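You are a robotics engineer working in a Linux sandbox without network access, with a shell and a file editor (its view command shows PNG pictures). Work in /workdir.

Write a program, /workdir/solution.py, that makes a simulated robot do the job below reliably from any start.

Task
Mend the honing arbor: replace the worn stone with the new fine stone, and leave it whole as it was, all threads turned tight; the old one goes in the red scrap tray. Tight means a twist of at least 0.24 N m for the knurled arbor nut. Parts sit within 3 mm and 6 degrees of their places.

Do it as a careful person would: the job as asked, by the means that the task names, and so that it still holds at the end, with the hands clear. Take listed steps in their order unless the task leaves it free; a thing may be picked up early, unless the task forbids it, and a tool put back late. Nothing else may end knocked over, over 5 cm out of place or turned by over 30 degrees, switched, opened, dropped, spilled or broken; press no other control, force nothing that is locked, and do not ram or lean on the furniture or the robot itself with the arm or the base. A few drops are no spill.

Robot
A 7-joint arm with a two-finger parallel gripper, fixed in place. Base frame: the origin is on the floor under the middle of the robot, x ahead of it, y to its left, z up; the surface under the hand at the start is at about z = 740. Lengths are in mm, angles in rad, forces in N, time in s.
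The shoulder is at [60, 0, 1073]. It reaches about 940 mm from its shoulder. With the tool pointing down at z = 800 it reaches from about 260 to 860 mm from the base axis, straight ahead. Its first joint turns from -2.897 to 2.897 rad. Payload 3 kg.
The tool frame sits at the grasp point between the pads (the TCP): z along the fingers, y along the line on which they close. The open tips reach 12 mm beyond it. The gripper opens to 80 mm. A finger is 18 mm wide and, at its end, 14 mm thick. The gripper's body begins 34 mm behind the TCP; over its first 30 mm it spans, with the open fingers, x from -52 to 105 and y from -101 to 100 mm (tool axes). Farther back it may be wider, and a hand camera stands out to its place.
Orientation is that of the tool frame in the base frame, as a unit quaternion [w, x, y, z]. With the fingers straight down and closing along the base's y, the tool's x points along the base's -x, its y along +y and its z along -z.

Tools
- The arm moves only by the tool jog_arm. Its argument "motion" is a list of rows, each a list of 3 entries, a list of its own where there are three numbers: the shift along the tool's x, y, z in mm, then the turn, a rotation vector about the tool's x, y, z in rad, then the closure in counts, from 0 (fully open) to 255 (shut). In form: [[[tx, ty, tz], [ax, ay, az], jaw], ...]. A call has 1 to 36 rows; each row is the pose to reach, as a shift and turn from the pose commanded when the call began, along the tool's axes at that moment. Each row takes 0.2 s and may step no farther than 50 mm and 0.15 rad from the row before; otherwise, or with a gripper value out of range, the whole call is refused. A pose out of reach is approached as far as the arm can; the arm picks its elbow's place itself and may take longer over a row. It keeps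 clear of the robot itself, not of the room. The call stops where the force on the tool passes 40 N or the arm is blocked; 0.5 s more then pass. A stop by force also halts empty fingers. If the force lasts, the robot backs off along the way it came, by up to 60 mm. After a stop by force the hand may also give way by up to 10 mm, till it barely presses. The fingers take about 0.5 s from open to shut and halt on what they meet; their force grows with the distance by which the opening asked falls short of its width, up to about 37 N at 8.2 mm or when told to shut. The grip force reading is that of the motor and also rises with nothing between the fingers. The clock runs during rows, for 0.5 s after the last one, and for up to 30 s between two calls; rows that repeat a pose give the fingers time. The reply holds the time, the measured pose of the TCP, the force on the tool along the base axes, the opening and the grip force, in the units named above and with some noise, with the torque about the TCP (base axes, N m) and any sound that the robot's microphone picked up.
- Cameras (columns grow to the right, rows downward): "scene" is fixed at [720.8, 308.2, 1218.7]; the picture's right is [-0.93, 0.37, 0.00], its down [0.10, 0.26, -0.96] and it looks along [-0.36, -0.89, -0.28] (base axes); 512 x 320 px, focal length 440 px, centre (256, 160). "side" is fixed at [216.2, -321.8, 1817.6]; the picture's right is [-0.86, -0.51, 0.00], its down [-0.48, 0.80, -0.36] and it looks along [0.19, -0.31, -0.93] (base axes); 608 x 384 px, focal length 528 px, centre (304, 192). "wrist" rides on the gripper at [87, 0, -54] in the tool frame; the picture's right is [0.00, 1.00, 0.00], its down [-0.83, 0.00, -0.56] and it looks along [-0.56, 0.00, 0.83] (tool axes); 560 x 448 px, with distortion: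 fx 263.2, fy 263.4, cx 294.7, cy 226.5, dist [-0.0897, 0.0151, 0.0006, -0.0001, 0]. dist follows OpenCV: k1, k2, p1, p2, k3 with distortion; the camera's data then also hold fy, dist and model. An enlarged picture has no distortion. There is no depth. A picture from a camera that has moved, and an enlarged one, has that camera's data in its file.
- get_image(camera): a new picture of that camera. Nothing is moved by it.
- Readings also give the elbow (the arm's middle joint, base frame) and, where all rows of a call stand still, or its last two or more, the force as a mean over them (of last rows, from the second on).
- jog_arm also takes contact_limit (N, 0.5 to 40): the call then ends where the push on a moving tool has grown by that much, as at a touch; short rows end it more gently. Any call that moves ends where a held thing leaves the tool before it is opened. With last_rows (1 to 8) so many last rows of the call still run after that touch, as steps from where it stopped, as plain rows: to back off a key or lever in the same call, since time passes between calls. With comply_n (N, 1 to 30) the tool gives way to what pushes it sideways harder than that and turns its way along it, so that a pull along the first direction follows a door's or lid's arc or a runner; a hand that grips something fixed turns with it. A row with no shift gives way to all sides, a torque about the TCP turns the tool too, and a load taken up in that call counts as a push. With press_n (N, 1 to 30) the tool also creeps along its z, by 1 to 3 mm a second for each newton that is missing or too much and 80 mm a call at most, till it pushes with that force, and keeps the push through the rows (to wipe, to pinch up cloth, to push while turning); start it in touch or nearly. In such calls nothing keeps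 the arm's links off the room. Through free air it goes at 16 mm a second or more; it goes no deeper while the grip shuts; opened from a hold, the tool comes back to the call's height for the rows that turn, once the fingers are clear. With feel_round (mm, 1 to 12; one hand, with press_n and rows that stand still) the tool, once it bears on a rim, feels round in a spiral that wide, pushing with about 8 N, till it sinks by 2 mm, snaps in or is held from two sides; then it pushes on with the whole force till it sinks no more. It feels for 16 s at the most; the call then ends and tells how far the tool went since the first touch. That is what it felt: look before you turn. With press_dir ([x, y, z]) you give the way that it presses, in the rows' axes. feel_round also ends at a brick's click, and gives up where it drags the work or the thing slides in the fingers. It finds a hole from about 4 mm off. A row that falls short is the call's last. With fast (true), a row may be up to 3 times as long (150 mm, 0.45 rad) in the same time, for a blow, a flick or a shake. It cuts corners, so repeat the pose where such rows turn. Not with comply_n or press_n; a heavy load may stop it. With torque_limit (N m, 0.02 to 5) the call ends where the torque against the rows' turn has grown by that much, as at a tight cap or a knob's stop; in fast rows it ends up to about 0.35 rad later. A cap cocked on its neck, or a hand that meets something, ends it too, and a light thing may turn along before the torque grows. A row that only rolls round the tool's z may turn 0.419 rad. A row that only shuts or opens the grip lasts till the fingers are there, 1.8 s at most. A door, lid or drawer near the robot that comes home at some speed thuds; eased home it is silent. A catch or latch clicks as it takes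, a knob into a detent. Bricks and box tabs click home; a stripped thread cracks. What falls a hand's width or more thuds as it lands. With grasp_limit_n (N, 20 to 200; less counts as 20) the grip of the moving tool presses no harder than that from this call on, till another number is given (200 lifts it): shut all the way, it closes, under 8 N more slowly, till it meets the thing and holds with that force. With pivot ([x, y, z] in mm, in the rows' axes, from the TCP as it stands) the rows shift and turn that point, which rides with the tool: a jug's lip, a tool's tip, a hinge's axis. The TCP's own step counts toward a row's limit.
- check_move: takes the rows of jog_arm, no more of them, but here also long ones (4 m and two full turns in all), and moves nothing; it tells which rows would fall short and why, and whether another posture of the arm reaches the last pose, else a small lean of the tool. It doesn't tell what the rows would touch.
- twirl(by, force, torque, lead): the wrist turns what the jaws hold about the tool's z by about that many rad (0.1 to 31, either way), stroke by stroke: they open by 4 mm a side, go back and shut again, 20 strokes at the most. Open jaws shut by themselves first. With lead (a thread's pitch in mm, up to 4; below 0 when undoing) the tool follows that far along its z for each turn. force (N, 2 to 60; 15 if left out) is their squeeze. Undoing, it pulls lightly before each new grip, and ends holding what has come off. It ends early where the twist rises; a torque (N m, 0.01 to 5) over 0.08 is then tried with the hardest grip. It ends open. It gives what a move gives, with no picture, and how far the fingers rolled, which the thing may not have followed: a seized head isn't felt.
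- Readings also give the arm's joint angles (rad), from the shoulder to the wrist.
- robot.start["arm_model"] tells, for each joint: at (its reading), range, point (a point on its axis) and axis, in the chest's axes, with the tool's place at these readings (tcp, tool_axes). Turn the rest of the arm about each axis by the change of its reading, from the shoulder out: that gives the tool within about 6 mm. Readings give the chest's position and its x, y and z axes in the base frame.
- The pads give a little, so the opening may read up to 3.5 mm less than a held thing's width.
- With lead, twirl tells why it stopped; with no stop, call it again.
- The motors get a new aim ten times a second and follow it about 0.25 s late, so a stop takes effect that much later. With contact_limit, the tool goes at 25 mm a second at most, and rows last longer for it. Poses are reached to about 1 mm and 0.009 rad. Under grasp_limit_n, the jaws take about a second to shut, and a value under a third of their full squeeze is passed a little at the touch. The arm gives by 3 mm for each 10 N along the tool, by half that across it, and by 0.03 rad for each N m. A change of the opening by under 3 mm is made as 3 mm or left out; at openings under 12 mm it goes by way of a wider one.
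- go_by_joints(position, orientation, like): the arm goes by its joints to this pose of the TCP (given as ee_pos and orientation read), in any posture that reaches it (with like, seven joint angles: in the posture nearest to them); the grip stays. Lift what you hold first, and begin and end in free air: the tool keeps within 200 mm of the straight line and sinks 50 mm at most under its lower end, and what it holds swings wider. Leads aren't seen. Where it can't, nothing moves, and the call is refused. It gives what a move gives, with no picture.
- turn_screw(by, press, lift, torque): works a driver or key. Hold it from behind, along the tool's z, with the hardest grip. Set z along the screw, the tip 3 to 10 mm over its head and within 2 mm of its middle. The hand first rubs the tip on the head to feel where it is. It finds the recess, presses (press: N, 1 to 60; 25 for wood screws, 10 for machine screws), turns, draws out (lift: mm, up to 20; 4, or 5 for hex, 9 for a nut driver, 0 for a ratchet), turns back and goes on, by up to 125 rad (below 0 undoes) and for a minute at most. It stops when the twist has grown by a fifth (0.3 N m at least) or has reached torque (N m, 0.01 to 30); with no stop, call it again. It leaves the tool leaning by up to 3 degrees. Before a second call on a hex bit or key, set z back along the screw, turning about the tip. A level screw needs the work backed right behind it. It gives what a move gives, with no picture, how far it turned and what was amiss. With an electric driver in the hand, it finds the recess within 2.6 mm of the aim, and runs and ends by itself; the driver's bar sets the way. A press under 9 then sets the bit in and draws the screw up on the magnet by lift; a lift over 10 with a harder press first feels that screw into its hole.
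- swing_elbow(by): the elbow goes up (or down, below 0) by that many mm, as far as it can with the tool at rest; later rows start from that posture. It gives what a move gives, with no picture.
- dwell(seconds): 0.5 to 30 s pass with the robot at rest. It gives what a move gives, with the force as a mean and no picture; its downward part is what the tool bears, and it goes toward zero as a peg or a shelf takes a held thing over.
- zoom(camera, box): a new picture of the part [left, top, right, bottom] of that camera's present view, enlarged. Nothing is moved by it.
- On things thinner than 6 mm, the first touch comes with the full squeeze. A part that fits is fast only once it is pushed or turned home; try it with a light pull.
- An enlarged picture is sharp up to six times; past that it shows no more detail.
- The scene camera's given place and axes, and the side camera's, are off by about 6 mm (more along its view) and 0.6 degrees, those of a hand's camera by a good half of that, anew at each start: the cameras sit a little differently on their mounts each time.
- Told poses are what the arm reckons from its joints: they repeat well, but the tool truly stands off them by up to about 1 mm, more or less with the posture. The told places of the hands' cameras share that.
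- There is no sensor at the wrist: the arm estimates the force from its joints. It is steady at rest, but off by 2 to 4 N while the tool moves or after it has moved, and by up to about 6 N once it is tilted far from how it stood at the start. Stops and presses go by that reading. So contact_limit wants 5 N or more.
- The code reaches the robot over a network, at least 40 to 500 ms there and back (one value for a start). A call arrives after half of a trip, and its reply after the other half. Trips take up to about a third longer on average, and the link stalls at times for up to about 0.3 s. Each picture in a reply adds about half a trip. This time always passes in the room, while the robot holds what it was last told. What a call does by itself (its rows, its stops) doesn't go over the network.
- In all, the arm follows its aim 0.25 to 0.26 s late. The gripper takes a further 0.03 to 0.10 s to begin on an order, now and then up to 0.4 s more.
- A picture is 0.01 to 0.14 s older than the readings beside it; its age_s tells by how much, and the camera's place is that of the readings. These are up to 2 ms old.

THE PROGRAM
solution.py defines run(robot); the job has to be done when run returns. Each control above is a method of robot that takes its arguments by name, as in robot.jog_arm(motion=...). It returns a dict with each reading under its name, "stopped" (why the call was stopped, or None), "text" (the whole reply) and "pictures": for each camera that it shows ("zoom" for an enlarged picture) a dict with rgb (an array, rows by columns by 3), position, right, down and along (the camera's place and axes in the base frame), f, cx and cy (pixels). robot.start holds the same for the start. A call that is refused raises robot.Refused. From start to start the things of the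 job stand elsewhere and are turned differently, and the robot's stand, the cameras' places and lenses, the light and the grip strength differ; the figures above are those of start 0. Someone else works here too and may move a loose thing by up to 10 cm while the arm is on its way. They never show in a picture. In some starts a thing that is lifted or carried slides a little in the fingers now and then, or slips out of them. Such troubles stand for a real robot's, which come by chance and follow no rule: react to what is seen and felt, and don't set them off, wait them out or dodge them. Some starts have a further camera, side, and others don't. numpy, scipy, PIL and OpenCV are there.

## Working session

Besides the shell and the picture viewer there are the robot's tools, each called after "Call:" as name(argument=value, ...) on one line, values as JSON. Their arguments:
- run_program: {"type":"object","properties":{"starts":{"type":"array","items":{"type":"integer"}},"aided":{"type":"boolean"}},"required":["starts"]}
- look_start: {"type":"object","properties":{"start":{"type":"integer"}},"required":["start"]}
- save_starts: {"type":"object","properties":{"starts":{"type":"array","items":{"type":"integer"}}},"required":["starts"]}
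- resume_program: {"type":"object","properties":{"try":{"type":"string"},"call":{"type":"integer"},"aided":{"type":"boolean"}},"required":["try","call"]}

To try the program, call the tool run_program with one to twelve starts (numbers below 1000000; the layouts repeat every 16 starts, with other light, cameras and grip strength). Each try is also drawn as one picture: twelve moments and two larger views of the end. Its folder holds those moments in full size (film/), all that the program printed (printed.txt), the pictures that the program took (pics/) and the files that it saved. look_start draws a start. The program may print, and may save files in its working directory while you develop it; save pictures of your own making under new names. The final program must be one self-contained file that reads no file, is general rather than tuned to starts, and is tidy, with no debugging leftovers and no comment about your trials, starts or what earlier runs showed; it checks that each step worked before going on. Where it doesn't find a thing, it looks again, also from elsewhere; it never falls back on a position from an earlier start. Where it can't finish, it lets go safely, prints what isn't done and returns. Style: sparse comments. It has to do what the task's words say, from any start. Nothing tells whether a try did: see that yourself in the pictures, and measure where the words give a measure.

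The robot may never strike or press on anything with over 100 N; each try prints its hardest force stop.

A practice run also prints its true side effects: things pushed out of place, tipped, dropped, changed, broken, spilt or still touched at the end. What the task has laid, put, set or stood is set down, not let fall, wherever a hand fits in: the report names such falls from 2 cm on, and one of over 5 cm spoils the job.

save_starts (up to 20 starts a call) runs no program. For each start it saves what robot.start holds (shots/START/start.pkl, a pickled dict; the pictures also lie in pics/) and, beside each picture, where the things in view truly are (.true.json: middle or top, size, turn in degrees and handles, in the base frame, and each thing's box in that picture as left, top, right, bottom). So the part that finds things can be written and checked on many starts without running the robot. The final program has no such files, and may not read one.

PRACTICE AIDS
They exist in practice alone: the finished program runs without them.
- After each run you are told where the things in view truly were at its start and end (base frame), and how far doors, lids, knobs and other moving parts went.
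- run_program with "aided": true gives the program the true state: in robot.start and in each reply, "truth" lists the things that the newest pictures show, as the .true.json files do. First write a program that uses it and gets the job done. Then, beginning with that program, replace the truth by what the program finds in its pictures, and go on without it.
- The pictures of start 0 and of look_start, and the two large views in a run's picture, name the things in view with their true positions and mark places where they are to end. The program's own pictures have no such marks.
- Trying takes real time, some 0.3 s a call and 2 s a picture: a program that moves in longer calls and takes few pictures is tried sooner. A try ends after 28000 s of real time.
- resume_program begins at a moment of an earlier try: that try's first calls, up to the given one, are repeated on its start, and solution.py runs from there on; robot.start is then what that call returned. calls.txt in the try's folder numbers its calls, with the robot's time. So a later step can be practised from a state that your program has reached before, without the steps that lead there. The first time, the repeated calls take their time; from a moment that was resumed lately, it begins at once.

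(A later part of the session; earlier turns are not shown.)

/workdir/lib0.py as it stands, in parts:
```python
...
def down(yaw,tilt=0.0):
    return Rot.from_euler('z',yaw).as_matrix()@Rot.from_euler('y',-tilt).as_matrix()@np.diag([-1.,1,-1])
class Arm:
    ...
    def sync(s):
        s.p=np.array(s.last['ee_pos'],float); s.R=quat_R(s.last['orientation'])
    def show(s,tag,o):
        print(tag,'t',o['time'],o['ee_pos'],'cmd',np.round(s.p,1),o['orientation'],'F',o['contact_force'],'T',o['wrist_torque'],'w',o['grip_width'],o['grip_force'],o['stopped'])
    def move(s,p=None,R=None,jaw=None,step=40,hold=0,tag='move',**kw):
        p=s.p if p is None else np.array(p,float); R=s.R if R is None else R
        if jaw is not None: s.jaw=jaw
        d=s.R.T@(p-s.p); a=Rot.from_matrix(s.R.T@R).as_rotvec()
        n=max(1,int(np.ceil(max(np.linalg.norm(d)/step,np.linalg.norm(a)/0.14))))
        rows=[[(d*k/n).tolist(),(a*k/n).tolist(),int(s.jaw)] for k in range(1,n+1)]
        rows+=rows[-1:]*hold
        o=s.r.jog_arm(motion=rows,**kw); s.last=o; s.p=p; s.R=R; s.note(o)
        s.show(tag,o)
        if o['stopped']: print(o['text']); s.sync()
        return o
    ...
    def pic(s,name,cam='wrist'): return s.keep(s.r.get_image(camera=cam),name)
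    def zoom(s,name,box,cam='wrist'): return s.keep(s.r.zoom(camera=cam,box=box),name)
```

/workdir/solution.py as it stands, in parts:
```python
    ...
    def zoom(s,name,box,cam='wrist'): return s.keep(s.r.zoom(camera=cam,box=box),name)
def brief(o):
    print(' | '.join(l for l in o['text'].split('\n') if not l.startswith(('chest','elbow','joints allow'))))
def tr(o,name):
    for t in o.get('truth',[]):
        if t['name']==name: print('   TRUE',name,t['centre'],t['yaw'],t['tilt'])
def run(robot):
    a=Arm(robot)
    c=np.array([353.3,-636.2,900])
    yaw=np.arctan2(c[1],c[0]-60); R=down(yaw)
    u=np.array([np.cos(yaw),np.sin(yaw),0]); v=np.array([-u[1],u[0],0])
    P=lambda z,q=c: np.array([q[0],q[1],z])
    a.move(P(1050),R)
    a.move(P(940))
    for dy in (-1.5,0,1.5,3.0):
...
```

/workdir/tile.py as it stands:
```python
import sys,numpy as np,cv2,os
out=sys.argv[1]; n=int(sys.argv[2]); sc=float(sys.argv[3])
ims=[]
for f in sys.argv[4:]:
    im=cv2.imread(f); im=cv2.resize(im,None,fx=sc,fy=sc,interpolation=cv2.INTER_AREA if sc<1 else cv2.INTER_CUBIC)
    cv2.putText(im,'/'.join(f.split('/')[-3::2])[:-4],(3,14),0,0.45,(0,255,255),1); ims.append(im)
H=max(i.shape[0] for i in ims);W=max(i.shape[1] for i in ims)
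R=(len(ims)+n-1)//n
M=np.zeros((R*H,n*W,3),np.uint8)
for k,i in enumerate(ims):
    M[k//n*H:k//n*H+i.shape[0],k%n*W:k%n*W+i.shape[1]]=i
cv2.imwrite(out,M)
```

Call:
run_program(starts=[0], aided=true)

```text
start 0: the program crashed; ended at 300 s after 69 calls; force stops 0; side effects: none; picture: runs/003_start0/film.png
truly, at the start (base frame, mm): wheel flange middle [353.0, -636.0, 805.0], turned -135.0 degrees; coarse stone middle [353.0, -636.0, 820.0], turned -135.0 degrees; brass spacer ring middle [353.0, -636.0, 837.0], turned -135.0 degrees; fine stone middle [459.0, -704.0, 750.0], turned 122.0 degrees; wheel flange middle [353.0, -636.0, 869.0], turned -135.0 degrees; clamping sleeve middle [353.0, -636.0, 883.0], turned -135.0 degrees; knurled arbor nut middle [353.0, -636.0, 900.0], turned -135.0 degrees; worn stone middle [353.0, -636.0, 854.0], turned -135.0 degrees; red scrap tray inside top [551.0, -545.0, 744.0], turned -135.0 degrees
truly, at the end (base frame, mm): wheel flange middle [353.0, -636.0, 805.0], turned -135.0 degrees; coarse stone middle [353.0, -636.0, 820.0], turned -135.0 degrees; brass spacer ring middle [353.0, -636.0, 837.0], turned -135.0 degrees; fine stone middle [459.0, -704.0, 750.0], turned 122.0 degrees; wheel flange middle [373.0, -440.0, 745.0], turned -135.0 degrees; clamping sleeve middle [282.0, -483.0, 749.0], turned -135.0 degrees; knurled arbor nut middle [191.0, -524.0, 748.0], turned -139.0 degrees; worn stone middle [353.0, -636.0, 854.0], turned -135.0 degrees; red scrap tray inside top [551.0, -545.0, 744.0], turned -135.0 degrees
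0
move t 287.1 [372.4, -439.9, 939.4] cmd [ 372.9 -439.9  940. ] [0.0, 0.539, 0.842, 0.0] F [-1.0, 0.4, 1.0] T [0.08, -0.06, -0.02] w 60.7 0.0 None
move t 289.5 [355.1, -635.2, 940.0] cmd [ 353.3 -636.2  940. ] [0.0, 0.539, 0.842, 0.001] F [0.0, 0.1, 0.7] T [0.06, -0.18, 0.03] w 60.7 0.1 None
move t 292.1 [354.4, -636.8, 881.8] cmd [ 353.3 -636.2  882. ] [0.0, 0.539, 0.842, 0.001] F [1.0, -0.1, 1.1] T [-0.06, 0.01, 0.2] w 79.9 0.1 None
move t 294.8 [354.5, -637.0, 872.8] cmd [ 353.3 -636.2  855. ] [0.002, 0.539, 0.842, -0.001] F [-0.7, -0.3, 0.9] T [-0.1, -0.13, 0.29] w 79.9 0.0 stopped in row 10: the force on the tool changed by as much as was asked; the commanded pose now lies on the row's line, as far along as the tool got
time: 294.8
ee_pos: [354.5, -637.0, 872.8]
orientation: [0.002, 0.539, 0.842, -0.001]
contact_force: [-0.7, -0.3, 0.9]
wrist_torque: [-0.1, -0.13, 0.29]
grip_width: 79.9
grip_force: 0.0
joint angles: [-0.812, 0.74, -0.4, 1.564, 0.342, 0.902, -0.192]
elbow: [222.0, -217.0, 1254.9]
joints allow a turn about the tool's z of: [2.443, -4.014]
chest position: [0.0, 0.1, 1073.1]
chest axes: [[1.0, 0.0, 0.0], [0.0, 1.0, 0.0], [0.0, 0.0, 1.0]]
stopped in row 10: the force on the tool changed by as much as was asked; the commanded pose now lies on the row's line, as far along as the tool got
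move t 296.2 [352.8, -635.3, 939.4] cmd [ 353.3 -636.2  940. ] [0.002, 0.539, 0.842, -0.001] F [0.2, 0.8, -0.7] T [-0.09, 0.02, 0.18] w 79.9 0.1 None
move t 299.4 [497.4, -200.2, 1102.0] cmd [ 500. -200. 1100.] [-0.001, 0.825, 0.565, -0.001] F [-0.4, 0.0, 0.3] T [0.09, -0.06, -0.02] w 79.9 0.0 None
Traceback (most recent call last):
  File "solution.py", line 82, in run
    a.zoom('hand',[int(x-140),int(y-90),int(x+140),int(y+90)],'scene')
    ~~~~~~^^^^^^^^^^^^^^^^^^^^^^^^^^^^^^^^^^^^^^^^^^^^^^^^^^^^^^^^^^^^
  File "solution.py", line 38, in zoom
    def zoom(s,name,box,cam='wrist'): return s.keep(s.r.zoom(camera=cam,box=box),name)
                                                    ~~~~~~~~^^^^^^^^^^^^^^^^^^^^
Refused: -32 is not a number from 0 to 320
```

```bash
cd /workdir && grep -v -E '^(time: [0-9.]+$|ee_pos|orient|contact_f|wrist_t|grip_|joint|elbow|chest|stopped in)' runs/003_start0/printed.txt | sed -e 's/; the commanded pose now.*//' -e 's/\] \[[-0-9., ]*\] F/] F/' | cut -c1-420 | sed -n 8,52p; P=runs/003_start0/pics; python3 tile.py v/a.png 5 0.65 $(ls $P/*zoom.png $P/0[1-9]*wrist.png| sort)
```

```text
move t 25.5 [354.4, -636.1, 904.5] cmd [ 353.3 -636.2  905. ] F [-0.1, -0.1, 0.0] T [0.07, 0.04, 0.14] w 80.1 0.1 None
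time: 51.1 | ee_pos: [354.0, -636.5, 906.2] | orientation: [0.001, 0.843, -0.538, 0.0] | contact_force: [0.1, 0.6, -0.2] | mean force: [0.08, 0.64, -0.18] | wrist_torque: [-0.18, 0.11, -0.06] | grip_width: 54.3 | grip_force: 0.2 | joint angles: [-1.262, 0.649, 0.152, 1.567, -0.117, 0.934, -3.077] | fingers rolled: -6.283 | strokes: 3
   TRUE knurled arbor nut [353.0, -636.0, 902.0] -135.0 0
time: 84.2 | ee_pos: [353.8, -636.3, 907.7] | orientation: [0.001, 0.842, -0.539, 0.0] | contact_force: [-1.2, 0.9, 1.0] | mean force: [-1.18, 0.82, 0.96] | wrist_torque: [0.05, -0.06, 0.08] | grip_width: 54.3 | grip_force: 0.1 | joint angles: [-1.269, 0.646, 0.161, 1.567, -0.12, 0.934, -3.074] | fingers rolled: -6.283 | strokes: 3
   TRUE knurled arbor nut [353.0, -636.0, 904.0] -137.0 0
time: 116.9 | ee_pos: [354.0, -637.0, 909.0] | orientation: [-0.001, 0.842, -0.54, 0.002] | contact_force: [-0.1, 1.5, 0.3] | mean force: [-0.17, 1.37, 0.29] | wrist_torque: [-0.13, -0.05, -0.05] | grip_width: 54.3 | grip_force: 0.0 | joint angles: [-1.274, 0.648, 0.166, 1.566, -0.119, 0.937, -3.074] | fingers rolled: -6.283 | strokes: 3
   TRUE knurled arbor nut [353.0, -636.0, 906.0] -137.0 0
time: 149.5 | ee_pos: [353.8, -636.8, 910.7] | orientation: [0.0, 0.842, -0.54, 0.001] | contact_force: [-1.8, 0.8, 1.1] | mean force: [-1.77, 0.78, 1.16] | wrist_torque: [0.08, -0.1, 0.01] | grip_width: 54.3 | grip_force: 0.2 | joint angles: [-1.272, 0.644, 0.164, 1.564, -0.12, 0.942, -3.074] | fingers rolled: -6.283 | strokes: 3
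   TRUE knurled arbor nut [353.0, -636.0, 907.0] -137.0 0
time: 182.1 | ee_pos: [353.8, -636.3, 912.3] | orientation: [0.0, 0.843, -0.539, -0.001] | contact_force: [-0.5, -0.1, 0.3] | mean force: [-0.46, -0.06, 0.28] | wrist_torque: [0.04, -0.16, 0.09] | grip_width: 54.1 | grip_force: 0.1 | joint angles: [-1.271, 0.642, 0.162, 1.562, -0.122, 0.949, -3.072] | fingers rolled: -6.283 | strokes: 3
   TRUE knurled arbor nut [353.0, -636.0, 909.0] -138.0 0
time: 214.6 | ee_pos: [354.0, -636.7, 914.9] | orientation: [0.006, 0.842, -0.54, 0.001] | contact_force: [0.7, 0.8, 0.4] | mean force: [0.68, 0.87, 0.4] | wrist_torque: [-0.03, 0.09, -0.02] | grip_width: 54.1 | grip_force: 0.1 | joint angles: [-1.265, 0.635, 0.157, 1.569, -0.126, 0.939, -3.065] | fingers rolled: -6.283 | strokes: 3
   TRUE knurled arbor nut [353.0, -636.0, 911.0] -139.0 0
time: 232.0 | ee_pos: [353.3, -636.1, 919.9] | orientation: [0.009, 0.953, -0.302, -0.002] | contact_force: [-1.3, 0.4, -0.7] | wrist_torque: [0.08, -0.19, -0.02] | grip_width: 35.2 | grip_force: 29.3 | joint angles: [-1.339, 0.634, 0.248, 1.571, -0.195, 0.951, -3.553] | fingers rolled: -3.665 | strokes: 2 | stopped: it has come off its thread and is still held
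   TRUE knurled arbor nut [353.0, -636.0, 916.0] 71.0 2
move t 233.6 [353.5, -635.7, 945.4] cmd [ 353.3 -636.1  944.9] F [0.6, 0.9, -2.3] T [0.0, -0.04, 0.01] w 35.2 36.9 None
move t 238.3 [354.2, -636.0, 945.0] cmd [ 353.3 -636.1  944.9] F [-0.3, 0.4, -1.0] T [-0.23, -0.07, -0.01] w 35.2 36.3 None
move t 240.6 [353.6, -636.5, 945.3] cmd [ 353.3 -636.1  944.9] F [0.4, -1.7, 0.0] T [0.25, 0.15, 0.15] w 35.2 36.5 None
   TRUE knurled arbor nut [353.0, -636.0, 941.0] -138.0 1
move t 242.5 [191.4, -524.1, 940.8] cmd [ 191.3 -523.7  940. ] F [1.1, 0.7, -0.6] T [-0.13, 0.08, 0.02] w 35.2 36.6 None
move t 244.1 [191.3, -524.3, 765.5] cmd [ 191.3 -523.7  765. ] F [-0.3, -0.4, -1.6] T [0.02, -0.05, -0.06] w 35.2 35.8 None
move t 246.4 [191.5, -524.5, 752.5] cmd [ 191.3 -523.7  745. ] F [-1.2, 2.3, 1.8] T [-0.18, -0.1, 0.13] w 35.2 37.0 stopped in row 9: the force on the tool changed by as much as was asked
   TRUE knurled arbor nut [191.0, -524.0, 749.0] -139.0 1
move t 247.9 [191.5, -524.5, 752.6] cmd [ 191.5 -524.5  752.5] F [-1.2, 1.8, 1.5] T [-0.17, -0.1, 0.13] w 61.2 0.1 None
move t 248.9 [191.4, -522.7, 800.4] cmd [ 191.3 -523.7  800. ] F [1.0, 0.8, -0.2] T [-0.03, 0.14, 0.03] w 61.2 0.0 None
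   TRUE knurled arbor nut [191.0, -524.0, 748.0] -139.0 0
move t 250.5 [190.4, -523.6, 940.4] cmd [ 191.3 -523.7  940. ] F [0.3, 0.9, -0.7] T [0.04, 0.07, 0.01] w 61.2 0.1 None
move t 252.2 [352.8, -635.7, 940.8] cmd [ 353.3 -636.2  940. ] F [-0.3, 0.7, -1.1] T [-0.07, 0.02, -0.17] w 61.2 0.0 None
move t 254.0 [353.6, -635.5, 888.5] cmd [ 353.3 -636.2  887.5] F [-0.2, 1.5, 1.6] T [-0.22, -0.18, -0.09] w 61.2 0.0 None
move t 255.6 [353.8, -635.4, 888.1] cmd [ 353.3 -636.2  887.5] F [-0.3, 1.6, 1.7] T [-0.24, -0.18, -0.07] w 26.8 36.0 None
   TRUE clamping sleeve [354.0, -636.0, 883.0] -135.0 0
move t 258.5 [353.2, -635.1, 935.9] cmd [ 353.3 -636.2  935. ] F [-0.7, -0.1, -0.4] T [0.16, -0.08, -0.1] w 26.8 36.1 None
   TRUE clamping sleeve [353.0, -636.0, 931.0] -135.0 0
move t 260.5 [281.4, -481.2, 940.6] cmd [ 282.1 -481.8  940. ] F [0.4, 1.4, -0.8] T [-0.04, -0.01, 0.05] w 26.8 36.5 None
move t 262.1 [281.8, -481.0, 765.6] cmd [ 282.1 -481.8  765. ] F [0.2, -0.3, 0.7] T [0.21, -0.05, -0.02] w 26.8 36.3 None
move t 264.6 [281.7, -481.5, 754.0] cmd [ 282.1 -481.8  745. ] F [-0.3, 0.2, 1.6] T [0.11, -0.1, 0.09] w 26.8 36.3 stopped in row 9: the force on the tool changed by as much as was asked
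   TRUE clamping sleeve [282.0, -483.0, 749.0] -135.0 0
move t 266.0 [281.7, -481.5, 754.0] cmd [ 281.7 -481.5  754. ] F [-0.1, 0.0, 1.1] T [0.11, -0.1, 0.1] w 60.9 0.2 None
move t 267.1 [282.0, -481.0, 800.1] cmd [ 282.1 -481.8  800. ] F [0.4, -0.1, 0.5] T [0.17, 0.02, 0.17] w 60.9 0.0 None
   TRUE clamping sleeve [282.0, -483.0, 749.0] -135.0 0
move t 268.7 [281.6, -480.6, 940.0] cmd [ 282.1 -481.8  940. ] F [-0.8, 0.5, 0.9] T [0.04, 0.03, 0.0] w 60.9 0.0 None
move t 270.3 [353.9, -635.1, 941.1] cmd [ 353.3 -636.2  940. ] F [-0.4, -0.5, 0.8] T [0.08, -0.02, 0.12] w 60.9 0.1 None
move t 272.2 [353.6, -635.8, 878.0] cmd [ 353.3 -636.2  877.5] F [-0.5, -0.9, 1.0] T [0.06, -0.03, 0.04] w 60.9 0.0 None
move t 274.0 [353.6, -635.5, 877.7] cmd [ 353.3 -636.2  877.5] F [-0.4, 0.0, 0.8] T [-0.08, 0.03, 0.04] w 40.7 37.0 None
   TRUE wheel flange [353.0, -636.0, 805.0] -135.0 0
```

View /workdir/v/a.png

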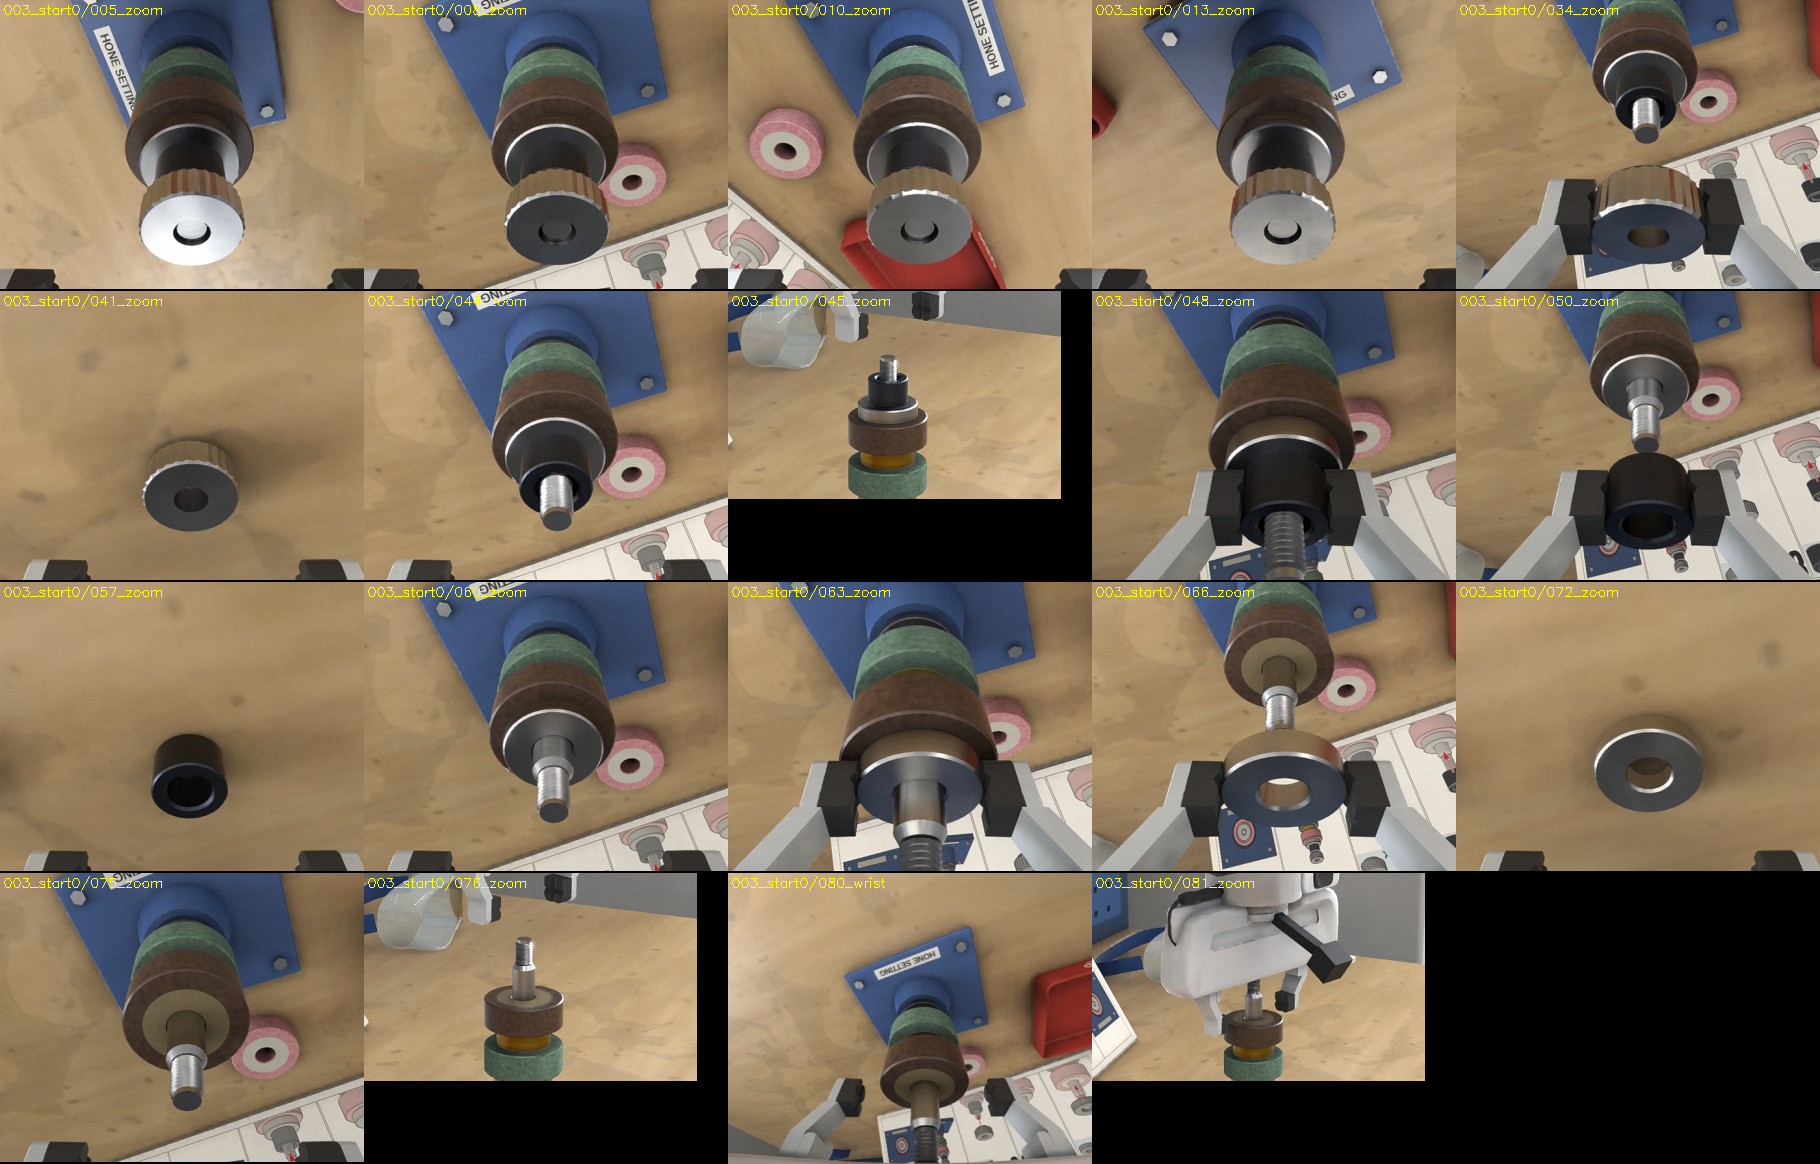

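```bash
cd /workdir && tail -8 runs/003_start0/calls.txt; sed -n 18,28p runs/003_start0/calls.txt; python3 - <<'E'
s=open('lib0.py').read()
s=s.replace("if o['stopped']: print(o['text']); s.sync()","if o['stopped']: s.sync()").replace("o['orientation'],'F'","'F'").replace("o['grip_force'],o['stopped'])","o['grip_force'],(o['stopped'] or '')[:70])")
s+='''
def brief(o):
    print(' | '.join(l for l in o['text'].split('\\n') if not l.startswith(('chest','elbow','joints allow'))))
def tr(o,name):
    for t in o.get('truth',[]):
        if t['name']==name: print('   TRUE',name,t['centre'],t['yaw'],t['tilt'])
def zoom_at(a,name,pt,w,h,cam='scene'):
    s=a.r.get_image(camera=cam)['pictures'][cam] if not hasattr(a,cam) else getattr(a,cam); setattr(a,cam,s)
    d=np.array(pt)-s['position']; x=s['cx']+s['f']*d@s['right']/(d@s['along']); y=s['cy']+s['f']*d@s['down']/(d@s['along'])
    H,W=s['rgb'].shape[:2]
    a.zoom(name,[int(max(0,x-w)),int(max(0,y-h)),int(min(W,x+w)),int(min(H,y+h))],cam)
'''
open('lib0.py','w').write(s)
E
cat lib0.py > solution.py; cat >> solution.py <<'E'
def run(robot):
    a=Arm(robot)
    c=np.array([353.3,-636.2,900])
    yaw=np.arctan2(c[1],c[0]-60); R=down(yaw)
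    u=np.array([np.cos(yaw),np.sin(yaw),0]); v=np.array([-u[1],u[0],0])
    P=lambda z,q=c: np.array([q[0],q[1],z])
    a.move(P(1000))
    h=np.array([480,-290,1050.]); az=np.arctan2(h[1]-308,h[0]-721)
    for dy in (0,np.pi/2,np.pi):
        a.move(h,down(az+dy),hold=2); zoom_at(a,'hand',h+[0,0,70],120,70)
        if dy<2: a.pic('h','scene'); brief(a.last)
    a.move(P(1000),down(yaw+np.pi))
    for t in (30,35,40):
        Rt=down(yaw+np.pi,-np.radians(t))
        a.move(P(930),Rt); o=a.move(P(880)); brief(o)
        a.move(P(850),step=1.5,contact_limit=6)
        zoom_at(a,'tilt',P(870),50,32)
        if t<40: a.move(P(880))
    a.move(P(max(857,a.p[2]+1.5)))
    a.move(jaw=255,hold=3); a.pic('grip'); tr(a.last,'worn stone')
    a.move(P(935),step=5,contact_limit=12); a.pic('held'); tr(a.last,'worn stone')
    s=c-u*60-v*170
    a.move(P(935,s)); a.move(P(775,s)); a.move(P(745,s),step=2,contact_limit=6); tr(a.last,'worn stone'); brief(a.last)
    zoom_at(a,'tilt',P(790,s),50,32); a.pic('down')
    a.move(jaw=0,hold=2); a.move(P(850,s)); a.pic('down')
E
```

```text
61 289.6 s zoom
62 289.8 s zoom
63 292.1 s jog_arm
64 294.8 s jog_arm
65 294.9 s get_image
66 295.1 s zoom
67 296.2 s jog_arm
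68 299.4 s jog_arm
18 214.6 s twirl
19 232.0 s twirl
20 233.6 s jog_arm
21 238.3 s jog_arm
22 240.6 s jog_arm
23 240.8 s zoom
24 242.5 s jog_arm
25 244.1 s jog_arm
26 246.4 s jog_arm
27 247.9 s jog_arm
28 248.9 s jog_arm
```

Call:
resume_program(try="003_start0", call=67, aided=true)

```text
start 0: the program ran to its end; ended at 350 s after 38 calls; force stops 0; side effects: none; picture: runs/004_start0/film.png
truly, at the start (base frame, mm): wheel flange middle [353.0, -636.0, 805.0], turned -135.0 degrees; coarse stone middle [353.0, -636.0, 820.0], turned -135.0 degrees; brass spacer ring middle [353.0, -636.0, 837.0], turned -135.0 degrees; fine stone middle [459.0, -704.0, 750.0], turned 122.0 degrees; wheel flange middle [353.0, -636.0, 869.0], turned -135.0 degrees; clamping sleeve middle [353.0, -636.0, 883.0], turned -135.0 degrees; knurled arbor nut middle [353.0, -636.0, 900.0], turned -135.0 degrees; worn stone middle [353.0, -636.0, 854.0], turned -135.0 degrees; red scrap tray inside top [551.0, -545.0, 744.0], turned -135.0 degrees
truly, at the end (base frame, mm): wheel flange middle [353.0, -636.0, 805.0], turned -135.0 degrees; coarse stone middle [353.0, -636.0, 820.0], turned -135.0 degrees; brass spacer ring middle [353.0, -637.0, 837.0], turned -135.0 degrees; fine stone middle [459.0, -704.0, 750.0], turned 122.0 degrees; wheel flange middle [373.0, -440.0, 745.0], turned -135.0 degrees; clamping sleeve middle [282.0, -483.0, 749.0], turned -135.0 degrees; knurled arbor nut middle [191.0, -524.0, 748.0], turned -139.0 degrees; worn stone middle [175.0, -653.0, 750.0], turned -135.0 degrees; red scrap tray inside top [551.0, -545.0, 744.0], turned -135.0 degrees; scrap tray middle [551.0, -545.0, 755.0], turned -135.0 degrees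; leaflet middle [588.0, -827.0, 873.0], turned -127.0 degrees
79.9 | grip_force: 0.1 | joint angles: [-1.124, 0.592, 0.003, 2.018, 0.124, -0.077, -3.248]
move t 324.3 [353.3, -636.0, 849.9] cmd [ 353.3 -636.2  850. ] F [-0.2, 1.0, 2.3] T [0.08, 0.02, 0.2] w 79.9 0.0 
move t 325.4 [354.0, -636.0, 879.3] cmd [ 353.3 -636.2  880. ] F [0.3, 1.7, 1.3] T [0.1, 0.03, -0.18] w 79.9 0.0 
move t 326.4 [352.8, -636.0, 929.2] cmd [ 353.3 -636.2  930. ] F [0.3, 0.5, 0.8] T [0.02, 0.08, -0.05] w 79.9 0.1 
move t 327.4 [353.5, -636.3, 880.3] cmd [ 353.3 -636.2  880. ] F [0.8, 1.5, 2.0] T [-0.07, 0.03, 0.07] w 79.9 0.0 
time: 327.4 | ee_pos: [353.5, -636.3, 880.3] | orientation: [0.184, 0.791, -0.507, 0.288] | contact_force: [0.8, 1.5, 2.0] | wrist_torque: [-0.07, 0.03, 0.07] | grip_width: 79.9 | grip_force: 0.0 | joint angles: [-1.145, 0.613, 0.014, 2.046, 0.047, -0.213, -3.185]
move t 332.1 [353.5, -636.1, 849.9] cmd [ 353.3 -636.2  850. ] F [0.0, 1.1, 0.6] T [-0.09, 0.04, 0.06] w 79.9 0.1 
move t 333.1 [353.2, -636.1, 856.4] cmd [ 353.3 -636.2  857. ] F [0.2, 0.7, 1.0] T [-0.06, 0.1, 0.05] w 79.9 0.0 
move t 334.7 [353.4, -636.2, 856.7] cmd [ 353.3 -636.2  857. ] F [0.3, 0.5, 1.4] T [-0.03, 0.04, 0.04] w 55.4 37.5 
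   TRUE worn stone [353.0, -637.0, 854.0] -135.0 0
move t 338.8 [353.3, -636.1, 934.9] cmd [ 353.3 -636.2  935. ] F [0.2, 1.4, 0.1] T [-0.1, -0.15, 0.04] w 55.4 36.6 
   TRUE worn stone [353.0, -637.0, 933.0] -135.0 0
move t 341.4 [174.8, -652.3, 934.5] cmd [ 173.8 -652.9  935. ] F [-0.5, 1.4, -0.7] T [-0.06, -0.09, -0.02] w 55.4 36.5 
move t 343.6 [174.5, -652.7, 774.3] cmd [ 173.8 -652.9  775. ] F [1.3, 1.4, -1.5] T [-0.08, 0.07, -0.1] w 55.4 36.8 
move t 346.7 [174.6, -652.8, 755.1] cmd [ 173.8 -652.9  745. ] F [0.6, 0.4, 1.8] T [0.08, -0.05, 0.04] w 55.4 36.8 stopped in row 13: the force on the tool changed by as much as was ask
   TRUE worn stone [175.0, -653.0, 753.0] -135.0 0
time: 346.7 | ee_pos: [174.6, -652.8, 755.1] | orientation: [0.183, 0.792, -0.507, 0.288] | contact_force: [0.6, 0.4, 1.8] | wrist_torque: [0.08, -0.05, 0.04] | grip_width: 55.4 | grip_force: 36.8 | joint angles: [-1.696, 0.897, 0.216, 2.019, -0.33, -0.414, -3.271] | stopped in row 13: the force on the tool changed by as much as was asked; the commanded pose now lies on the row's line, as far along as the tool got
move t 348.5 [174.4, -652.9, 755.1] cmd [ 174.6 -652.8  755.1] F [0.1, 0.5, 1.9] T [0.1, -0.1, 0.04] w 80.1 0.1 
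move t 349.8 [174.0, -651.7, 849.9] cmd [ 173.8 -652.9  850. ] F [-0.2, 0.5, 0.9] T [0.09, -0.17, -0.07] w 80.1 0.1
```

```bash
cd /workdir && head -22 runs/004_start0/printed.txt | cut -c1-270;  P=runs/004_start0/pics; ls $P | grep png | tr '\n' ' '; python3 tile.py v/a.png 3 1.1 $(ls $P/*zoom.png) $(ls $P/*wrist.png | tail -4 | head -2)
```

```text
move t 297.4 [353.9, -636.8, 1000.9] cmd [ 353.3 -636.2 1000. ] F [-0.5, 0.9, 0.8] T [-0.07, -0.22, -0.07] w 79.9 0.0 
move t 300.4 [478.1, -291.0, 1052.3] cmd [ 480. -290. 1050.] F [0.2, 0.0, -0.1] T [0.17, -0.11, -0.09] w 79.9 0.1 
time: 300.4 | ee_pos: [478.1, -291.0, 1052.3] | orientation: [-0.001, 0.827, 0.562, 0.003] | contact_force: [0.2, 0.0, -0.1] | mean force: [0.08, 0.55, 0.2] | wrist_torque: [0.17, -0.11, -0.09] | grip_width: 79.9 | grip_force: 0.1 | joint angles: [-0.243, -0.099, -0.361
move t 304.4 [479.0, -290.6, 1052.7] cmd [ 480. -290. 1050.] F [-0.3, 0.8, 0.7] T [0.11, 0.0, -0.03] w 79.9 0.0 
time: 304.4 | ee_pos: [479.0, -290.6, 1052.7] | orientation: [-0.001, 0.189, 0.982, 0.004] | contact_force: [-0.3, 0.8, 0.7] | mean force: [-0.33, 0.75, 0.73] | wrist_torque: [0.11, 0.0, -0.03] | grip_width: 79.9 | grip_force: 0.0 | joint angles: [-0.178, -0.098, -0.422
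move t 308.3 [478.7, -290.7, 1052.2] cmd [ 480. -290. 1050.] F [-0.2, 0.1, 1.9] T [-0.14, -0.06, 0.05] w 79.9 0.0 
move t 311.4 [353.5, -637.8, 1000.7] cmd [ 353.3 -636.2 1000. ] F [-0.7, 0.7, 1.0] T [-0.19, -0.23, 0.11] w 79.9 0.0 
move t 312.9 [353.3, -636.8, 931.3] cmd [ 353.3 -636.2  930. ] F [0.2, 1.5, 2.1] T [0.0, -0.01, 0.02] w 79.9 0.2 
move t 313.9 [354.1, -636.7, 881.6] cmd [ 353.3 -636.2  880. ] F [0.9, -0.2, 1.2] T [-0.01, 0.1, -0.09] w 79.9 0.0 
time: 313.9 | ee_pos: [354.1, -636.7, 881.6] | orientation: [0.138, 0.816, -0.518, 0.217] | contact_force: [0.9, -0.2, 1.2] | wrist_torque: [-0.01, 0.1, -0.09] | grip_width: 79.9 | grip_force: 0.0 | joint angles: [-0.962, 0.59, -0.134, 1.958, 0.447, 0.086, -3.501]
move t 316.6 [353.2, -637.1, 870.5] cmd [ 353.3 -636.2  850. ] F [0.3, 1.3, 2.2] T [0.16, -0.07, 0.11] w 79.9 0.0 stopped in row 10: the force on the tool changed by as much as was ask
move t 317.6 [353.5, -636.2, 879.5] cmd [ 353.3 -636.2  880. ] F [-0.2, 0.9, 1.0] T [-0.01, -0.26, 0.14] w 79.9 0.1 
move t 318.6 [353.4, -636.1, 928.7] cmd [ 353.3 -636.2  930. ] F [0.3, 0.9, -0.9] T [-0.11, -0.06, -0.11] w 79.9 0.0 
move t 319.7 [353.2, -636.2, 880.0] cmd [ 353.3 -636.2  880. ] F [0.9, 0.0, 1.3] T [0.16, -0.09, 0.03] w 79.9 0.1 
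time: 319.7 | ee_pos: [353.2, -636.2, 880.0] | orientation: [0.16, 0.803, -0.515, 0.253] | contact_force: [0.9, 0.0, 1.3] | wrist_torque: [0.16, -0.09, 0.03] | grip_width: 79.9 | grip_force: 0.1 | joint angles: [-1.124, 0.592, 0.003, 2.018, 0.124, -0.077, -3.248]
move t 324.3 [353.3, -636.0, 849.9] cmd [ 353.3 -636.2  850. ] F [-0.2, 1.0, 2.3] T [0.08, 0.02, 0.2] w 79.9 0.0 
move t 325.4 [354.0, -636.0, 879.3] cmd [ 353.3 -636.2  880. ] F [0.3, 1.7, 1.3] T [0.1, 0.03, -0.18] w 79.9 0.0 
move t 326.4 [352.8, -636.0, 929.2] cmd [ 353.3 -636.2  930. ] F [0.3, 0.5, 0.8] T [0.02, 0.08, -0.05] w 79.9 0.1 
move t 327.4 [353.5, -636.3, 880.3] cmd [ 353.3 -636.2  880. ] F [0.8, 1.5, 2.0] T [-0.07, 0.03, 0.07] w 79.9 0.0 
time: 327.4 | ee_pos: [353.5, -636.3, 880.3] | orientation: [0.184, 0.791, -0.507, 0.288] | contact_force: [0.8, 1.5, 2.0] | wrist_torque: [-0.07, 0.03, 0.07] | grip_width: 79.9 | grip_force: 0.0 | joint angles: [-1.145, 0.613, 0.014, 2.046, 0.047, -0.213, -3.185]
move t 332.1 [353.5, -636.1, 849.9] cmd [ 353.3 -636.2  850. ] F [0.0, 1.1, 0.6] T [-0.09, 0.04, 0.06] w 79.9 0.1 
move t 333.1 [353.2, -636.1, 856.4] cmd [ 353.3 -636.2  857. ] F [0.2, 0.7, 1.0] T [-0.06, 0.1, 0.05] w 79.9 0.0 
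086_scene.png 087_zoom.png 088_scene.png 090_zoom.png 091_scene.png 093_zoom.png 098_zoom.png 104_zoom.png 109_zoom.png 112_wrist.png 114_wrist.png 119_zoom.png 120_wrist.png 123_wrist.png 
```

View /workdir/v/a.png

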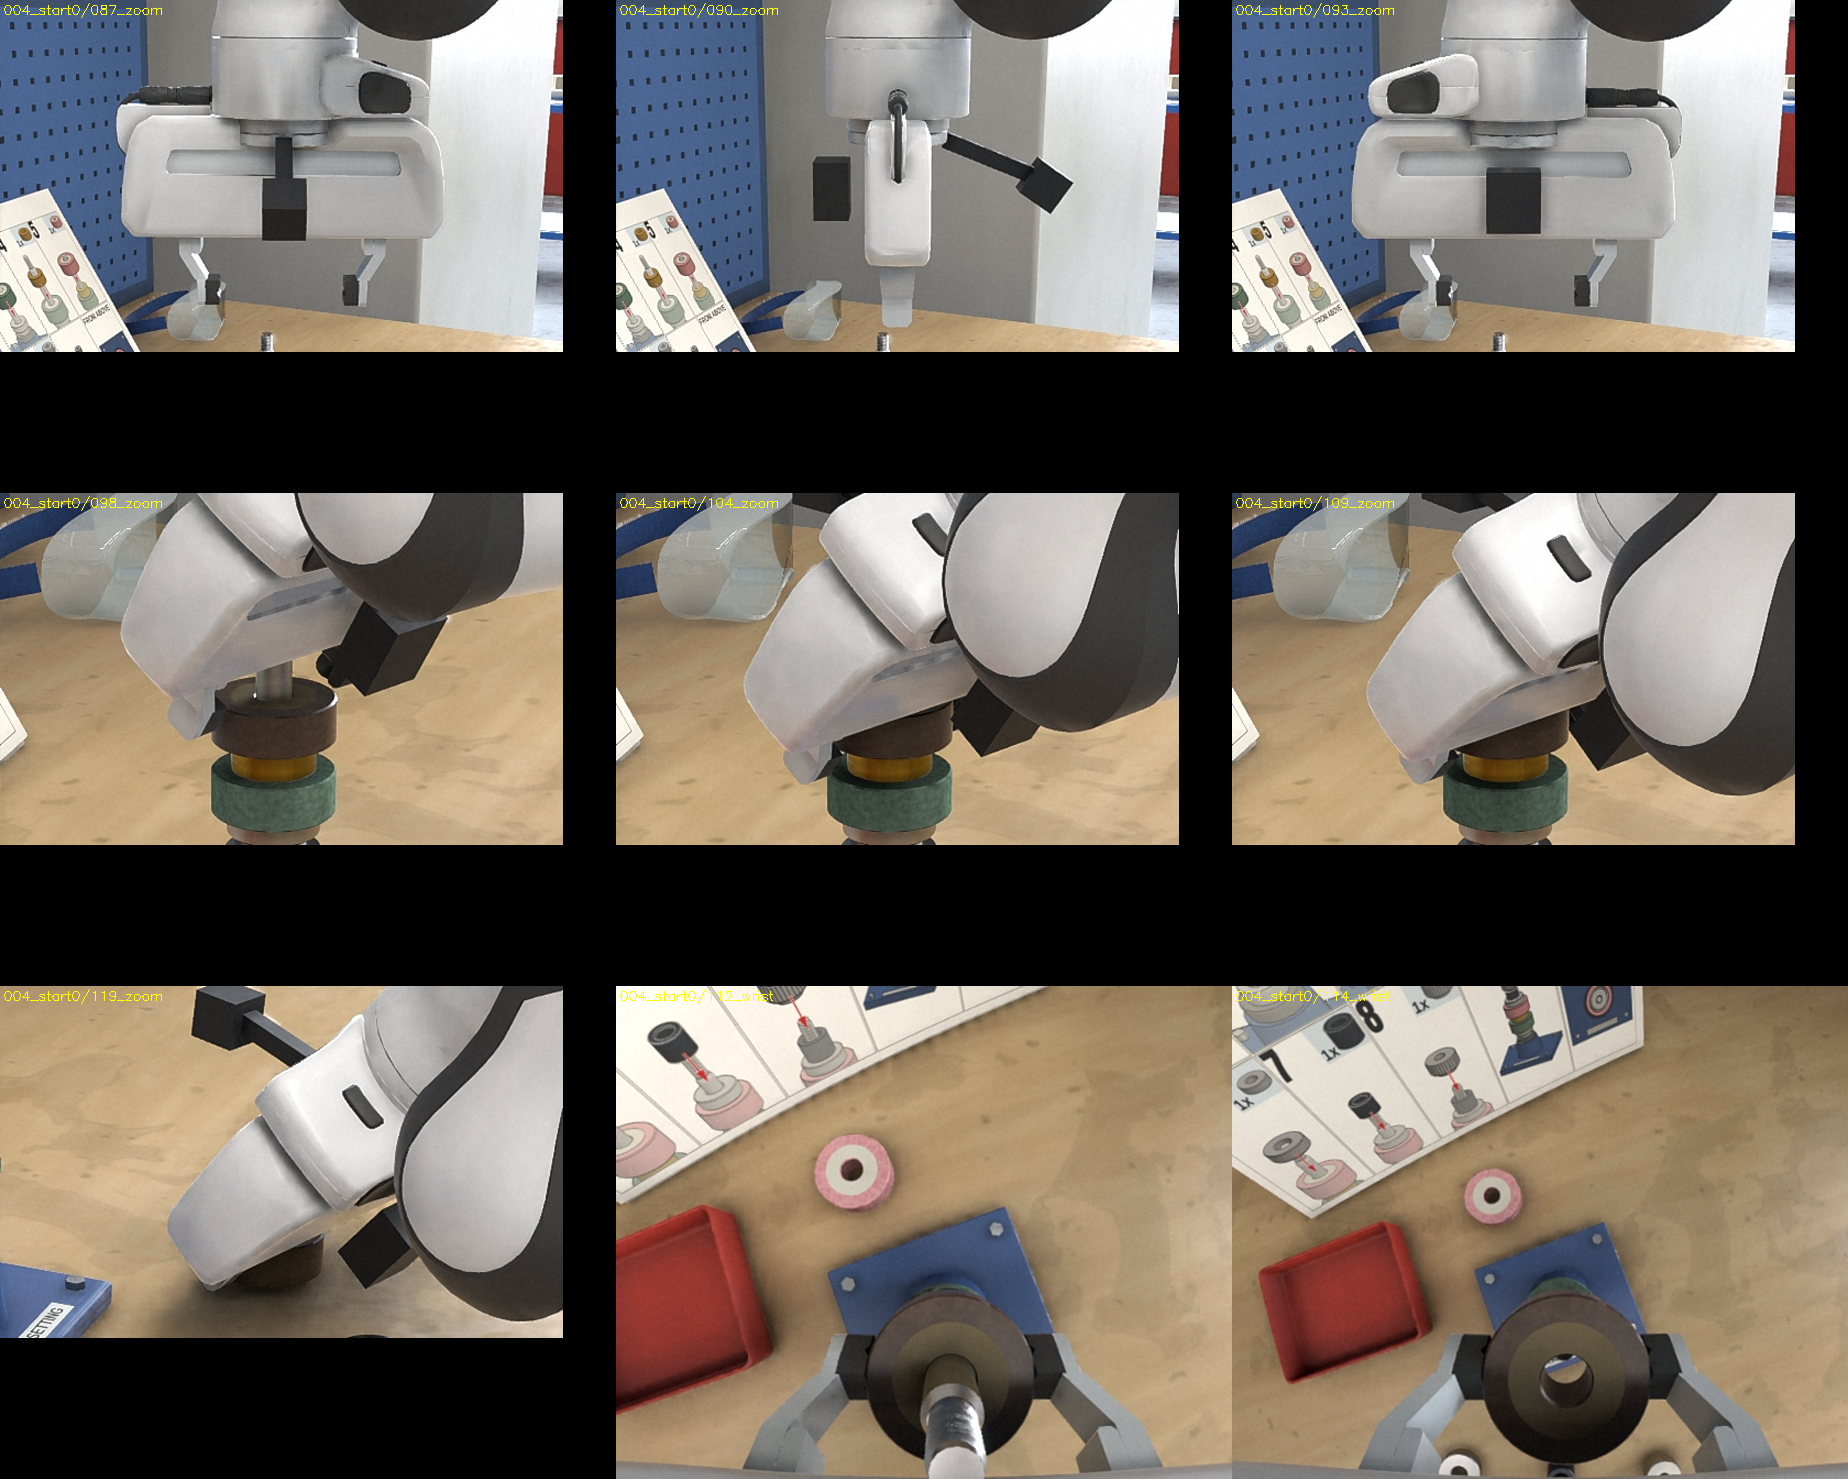

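```bash
cd /workdir; cat lib0.py > solution.py; cat >> solution.py <<'E'
def run(robot):
    a=Arm(robot); a.jaw=255
    c=np.array([353.6,-636.3,900])
    yaw=np.arctan2(c[1],c[0]-60); R=down(yaw)
    u=np.array([np.cos(yaw),np.sin(yaw),0]); v=np.array([-u[1],u[0],0])
    P=lambda z,q=c: np.array([q[0],q[1],z])
    N='knurled arbor nut'
    a.move(R=down(yaw+1.5)); a.move(P(925),R=down(yaw+3.1))
    for off in (3,2,1.3,-1.3,-2,0):
        a.move(P(922,c+u*off),hold=2); tr(a.last,N)
        a.move(P(905,c+u*off),step=1,contact_limit=6); tr(a.last,N)
        a.move(hold=4,press_n=6); tr(a.last,N); a.sync()
        if off: a.move(P(922,c+u*off),R=down(yaw+3.1))
    for k in range(4):
        o=robot.jog_arm(motion=[[[0,0,0],[0,0,0.2*i],255] for i in range(1,7)],press_n=6); a.last=o; a.sync(); a.show('turn',o); tr(o,N)
    a.move(a.p+[0,0,6],step=1,contact_limit=14); tr(a.last,N)
    a.move(hold=4,press_n=1); a.sync()
    o=robot.twirl(by=31,force=30,lead=1.75,torque=0.35); brief(o); tr(o,N)
    o=robot.twirl(by=31,force=30,lead=1.75,torque=0.35); brief(o); tr(o,N)
    for t in (0.35,0.5,0.7,1.0,1.5):
        o=robot.twirl(by=1.5,force=30,lead=1.75,torque=t); print(t); brief(o); tr(o,N)
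E
```

```text
(no output)
```

Call:
resume_program(try="003_start0", call=22, aided=true)

```text
start 0: the program ran to its end; ended at 510 s after 38 calls; force stops 0; side effects: none; picture: runs/005_start0/film.png
truly, at the start (base frame, mm): wheel flange middle [353.0, -636.0, 805.0], turned -135.0 degrees; coarse stone middle [353.0, -636.0, 820.0], turned -135.0 degrees; brass spacer ring middle [353.0, -636.0, 837.0], turned -135.0 degrees; fine stone middle [459.0, -704.0, 750.0], turned 122.0 degrees; wheel flange middle [353.0, -636.0, 869.0], turned -135.0 degrees; clamping sleeve middle [353.0, -636.0, 883.0], turned -135.0 degrees; knurled arbor nut middle [353.0, -636.0, 900.0], turned -135.0 degrees; worn stone middle [353.0, -636.0, 854.0], turned -135.0 degrees; red scrap tray inside top [551.0, -545.0, 744.0], turned -135.0 degrees
truly, at the end (base frame, mm): wheel flange middle [353.0, -636.0, 805.0], turned -135.0 degrees; coarse stone middle [353.0, -636.0, 820.0], turned -136.0 degrees; brass spacer ring middle [353.0, -636.0, 837.0], turned -136.0 degrees; fine stone middle [459.0, -704.0, 750.0], turned 122.0 degrees; wheel flange middle [353.0, -636.0, 869.0], turned -137.0 degrees; clamping sleeve middle [353.0, -636.0, 883.0], turned -137.0 degrees; knurled arbor nut middle [353.0, -636.0, 900.0], turned 10.0 degrees; worn stone middle [353.0, -636.0, 854.0], turned -137.0 degrees; red scrap tray inside top [551.0, -545.0, 744.0], turned -135.0 degrees; scrap tray middle [551.0, -545.0, 755.0], turned -135.0 degrees; leaflet middle [588.0, -827.0, 873.0], turned -127.0 degrees
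768, -0.682, 1.541, 0.539, 1.03, 1.752] | fingers rolled: 16.057 | strokes: 6
   TRUE knurled arbor nut [353.0, -636.0, 905.0] -80.0 0
time: 416.3 | ee_pos: [353.8, -636.4, 907.0] | orientation: [0.005, 1.0, -0.026, 0.003] | contact_force: [0.2, 1.8, 0.9] | mean force: [0.27, 1.7, 0.71] | wrist_torque: [-0.08, -0.01, 0.02] | grip_width: 54.1 | grip_force: 0.0 | joint angles: [-0.604, 0.764, -0.675, 1.557, 0.541, 1.0, 1.758] | fingers rolled: 15.708 | strokes: 6
   TRUE knurled arbor nut [353.0, -636.0, 901.0] 99.0 0
0.35
time: 438.2 | ee_pos: [354.1, -635.8, 906.4] | orientation: [0.005, 0.964, 0.267, 0.002] | contact_force: [-0.1, 1.0, 0.5] | mean force: [-0.34, 1.19, 0.55] | wrist_torque: [-0.19, 0.13, 0.1] | grip_width: 54.1 | grip_force: 0.1 | joint angles: [-0.679, 0.728, -0.572, 1.562, 0.452, 0.976, 1.211] | fingers rolled: 1.501 | strokes: 2
   TRUE knurled arbor nut [353.0, -636.0, 900.0] 20.0 0
0.5
time: 453.2 | ee_pos: [352.8, -636.5, 906.8] | orientation: [-0.001, 0.999, 0.046, 0.002] | contact_force: [-0.8, 0.5, 0.4] | mean force: [-0.86, 0.54, 0.45] | wrist_torque: [0.09, -0.01, -0.13] | grip_width: 53.5 | grip_force: 0.0 | joint angles: [-0.634, 0.757, -0.642, 1.546, 0.511, 1.011, 1.628] | fingers rolled: 1.501 | strokes: 2
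   TRUE knurled arbor nut [353.0, -636.0, 900.0] 12.0 0
0.7
time: 474.0 | ee_pos: [353.9, -636.2, 907.3] | orientation: [-0.001, 0.941, 0.339, 0.002] | contact_force: [-0.8, 1.0, -0.3] | mean force: [-0.92, 1.19, 0.11] | wrist_torque: [-0.16, -0.09, -0.04] | grip_width: 54.1 | grip_force: 0.0 | joint angles: [-0.709, 0.723, -0.539, 1.55, 0.424, 0.99, 1.077] | fingers rolled: 1.501 | strokes: 2
   TRUE knurled arbor nut [353.0, -636.0, 900.0] 11.0 0
1.0
time: 488.1 | ee_pos: [355.1, -636.1, 907.8] | orientation: [-0.001, 0.992, 0.125, 0.005] | contact_force: [-0.5, 0.7, 0.1] | mean force: [-0.59, 0.77, 0.04] | wrist_torque: [-0.21, -0.06, 0.1] | grip_width: 53.7 | grip_force: 0.1 | joint angles: [-0.656, 0.744, -0.609, 1.548, 0.489, 1.004, 1.484] | fingers rolled: 1.501 | strokes: 2
   TRUE knurled arbor nut [353.0, -636.0, 900.0] 10.0 0
1.5
time: 509.4 | ee_pos: [353.9, -637.0, 909.3] | orientation: [-0.003, 0.91, 0.415, 0.005] | contact_force: [0.0, 1.2, 0.4] | mean force: [-0.23, 1.59, 0.69] | wrist_torque: [-0.03, -0.03, 0.05] | grip_width: 54.3 | grip_force: 0.0 | joint angles: [-0.737, 0.714, -0.506, 1.543, 0.4, 0.995, 0.922] | fingers rolled: 1.501 | strokes: 2
   TRUE knurled arbor nut [353.0, -636.0, 900.0] 10.0 0
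```

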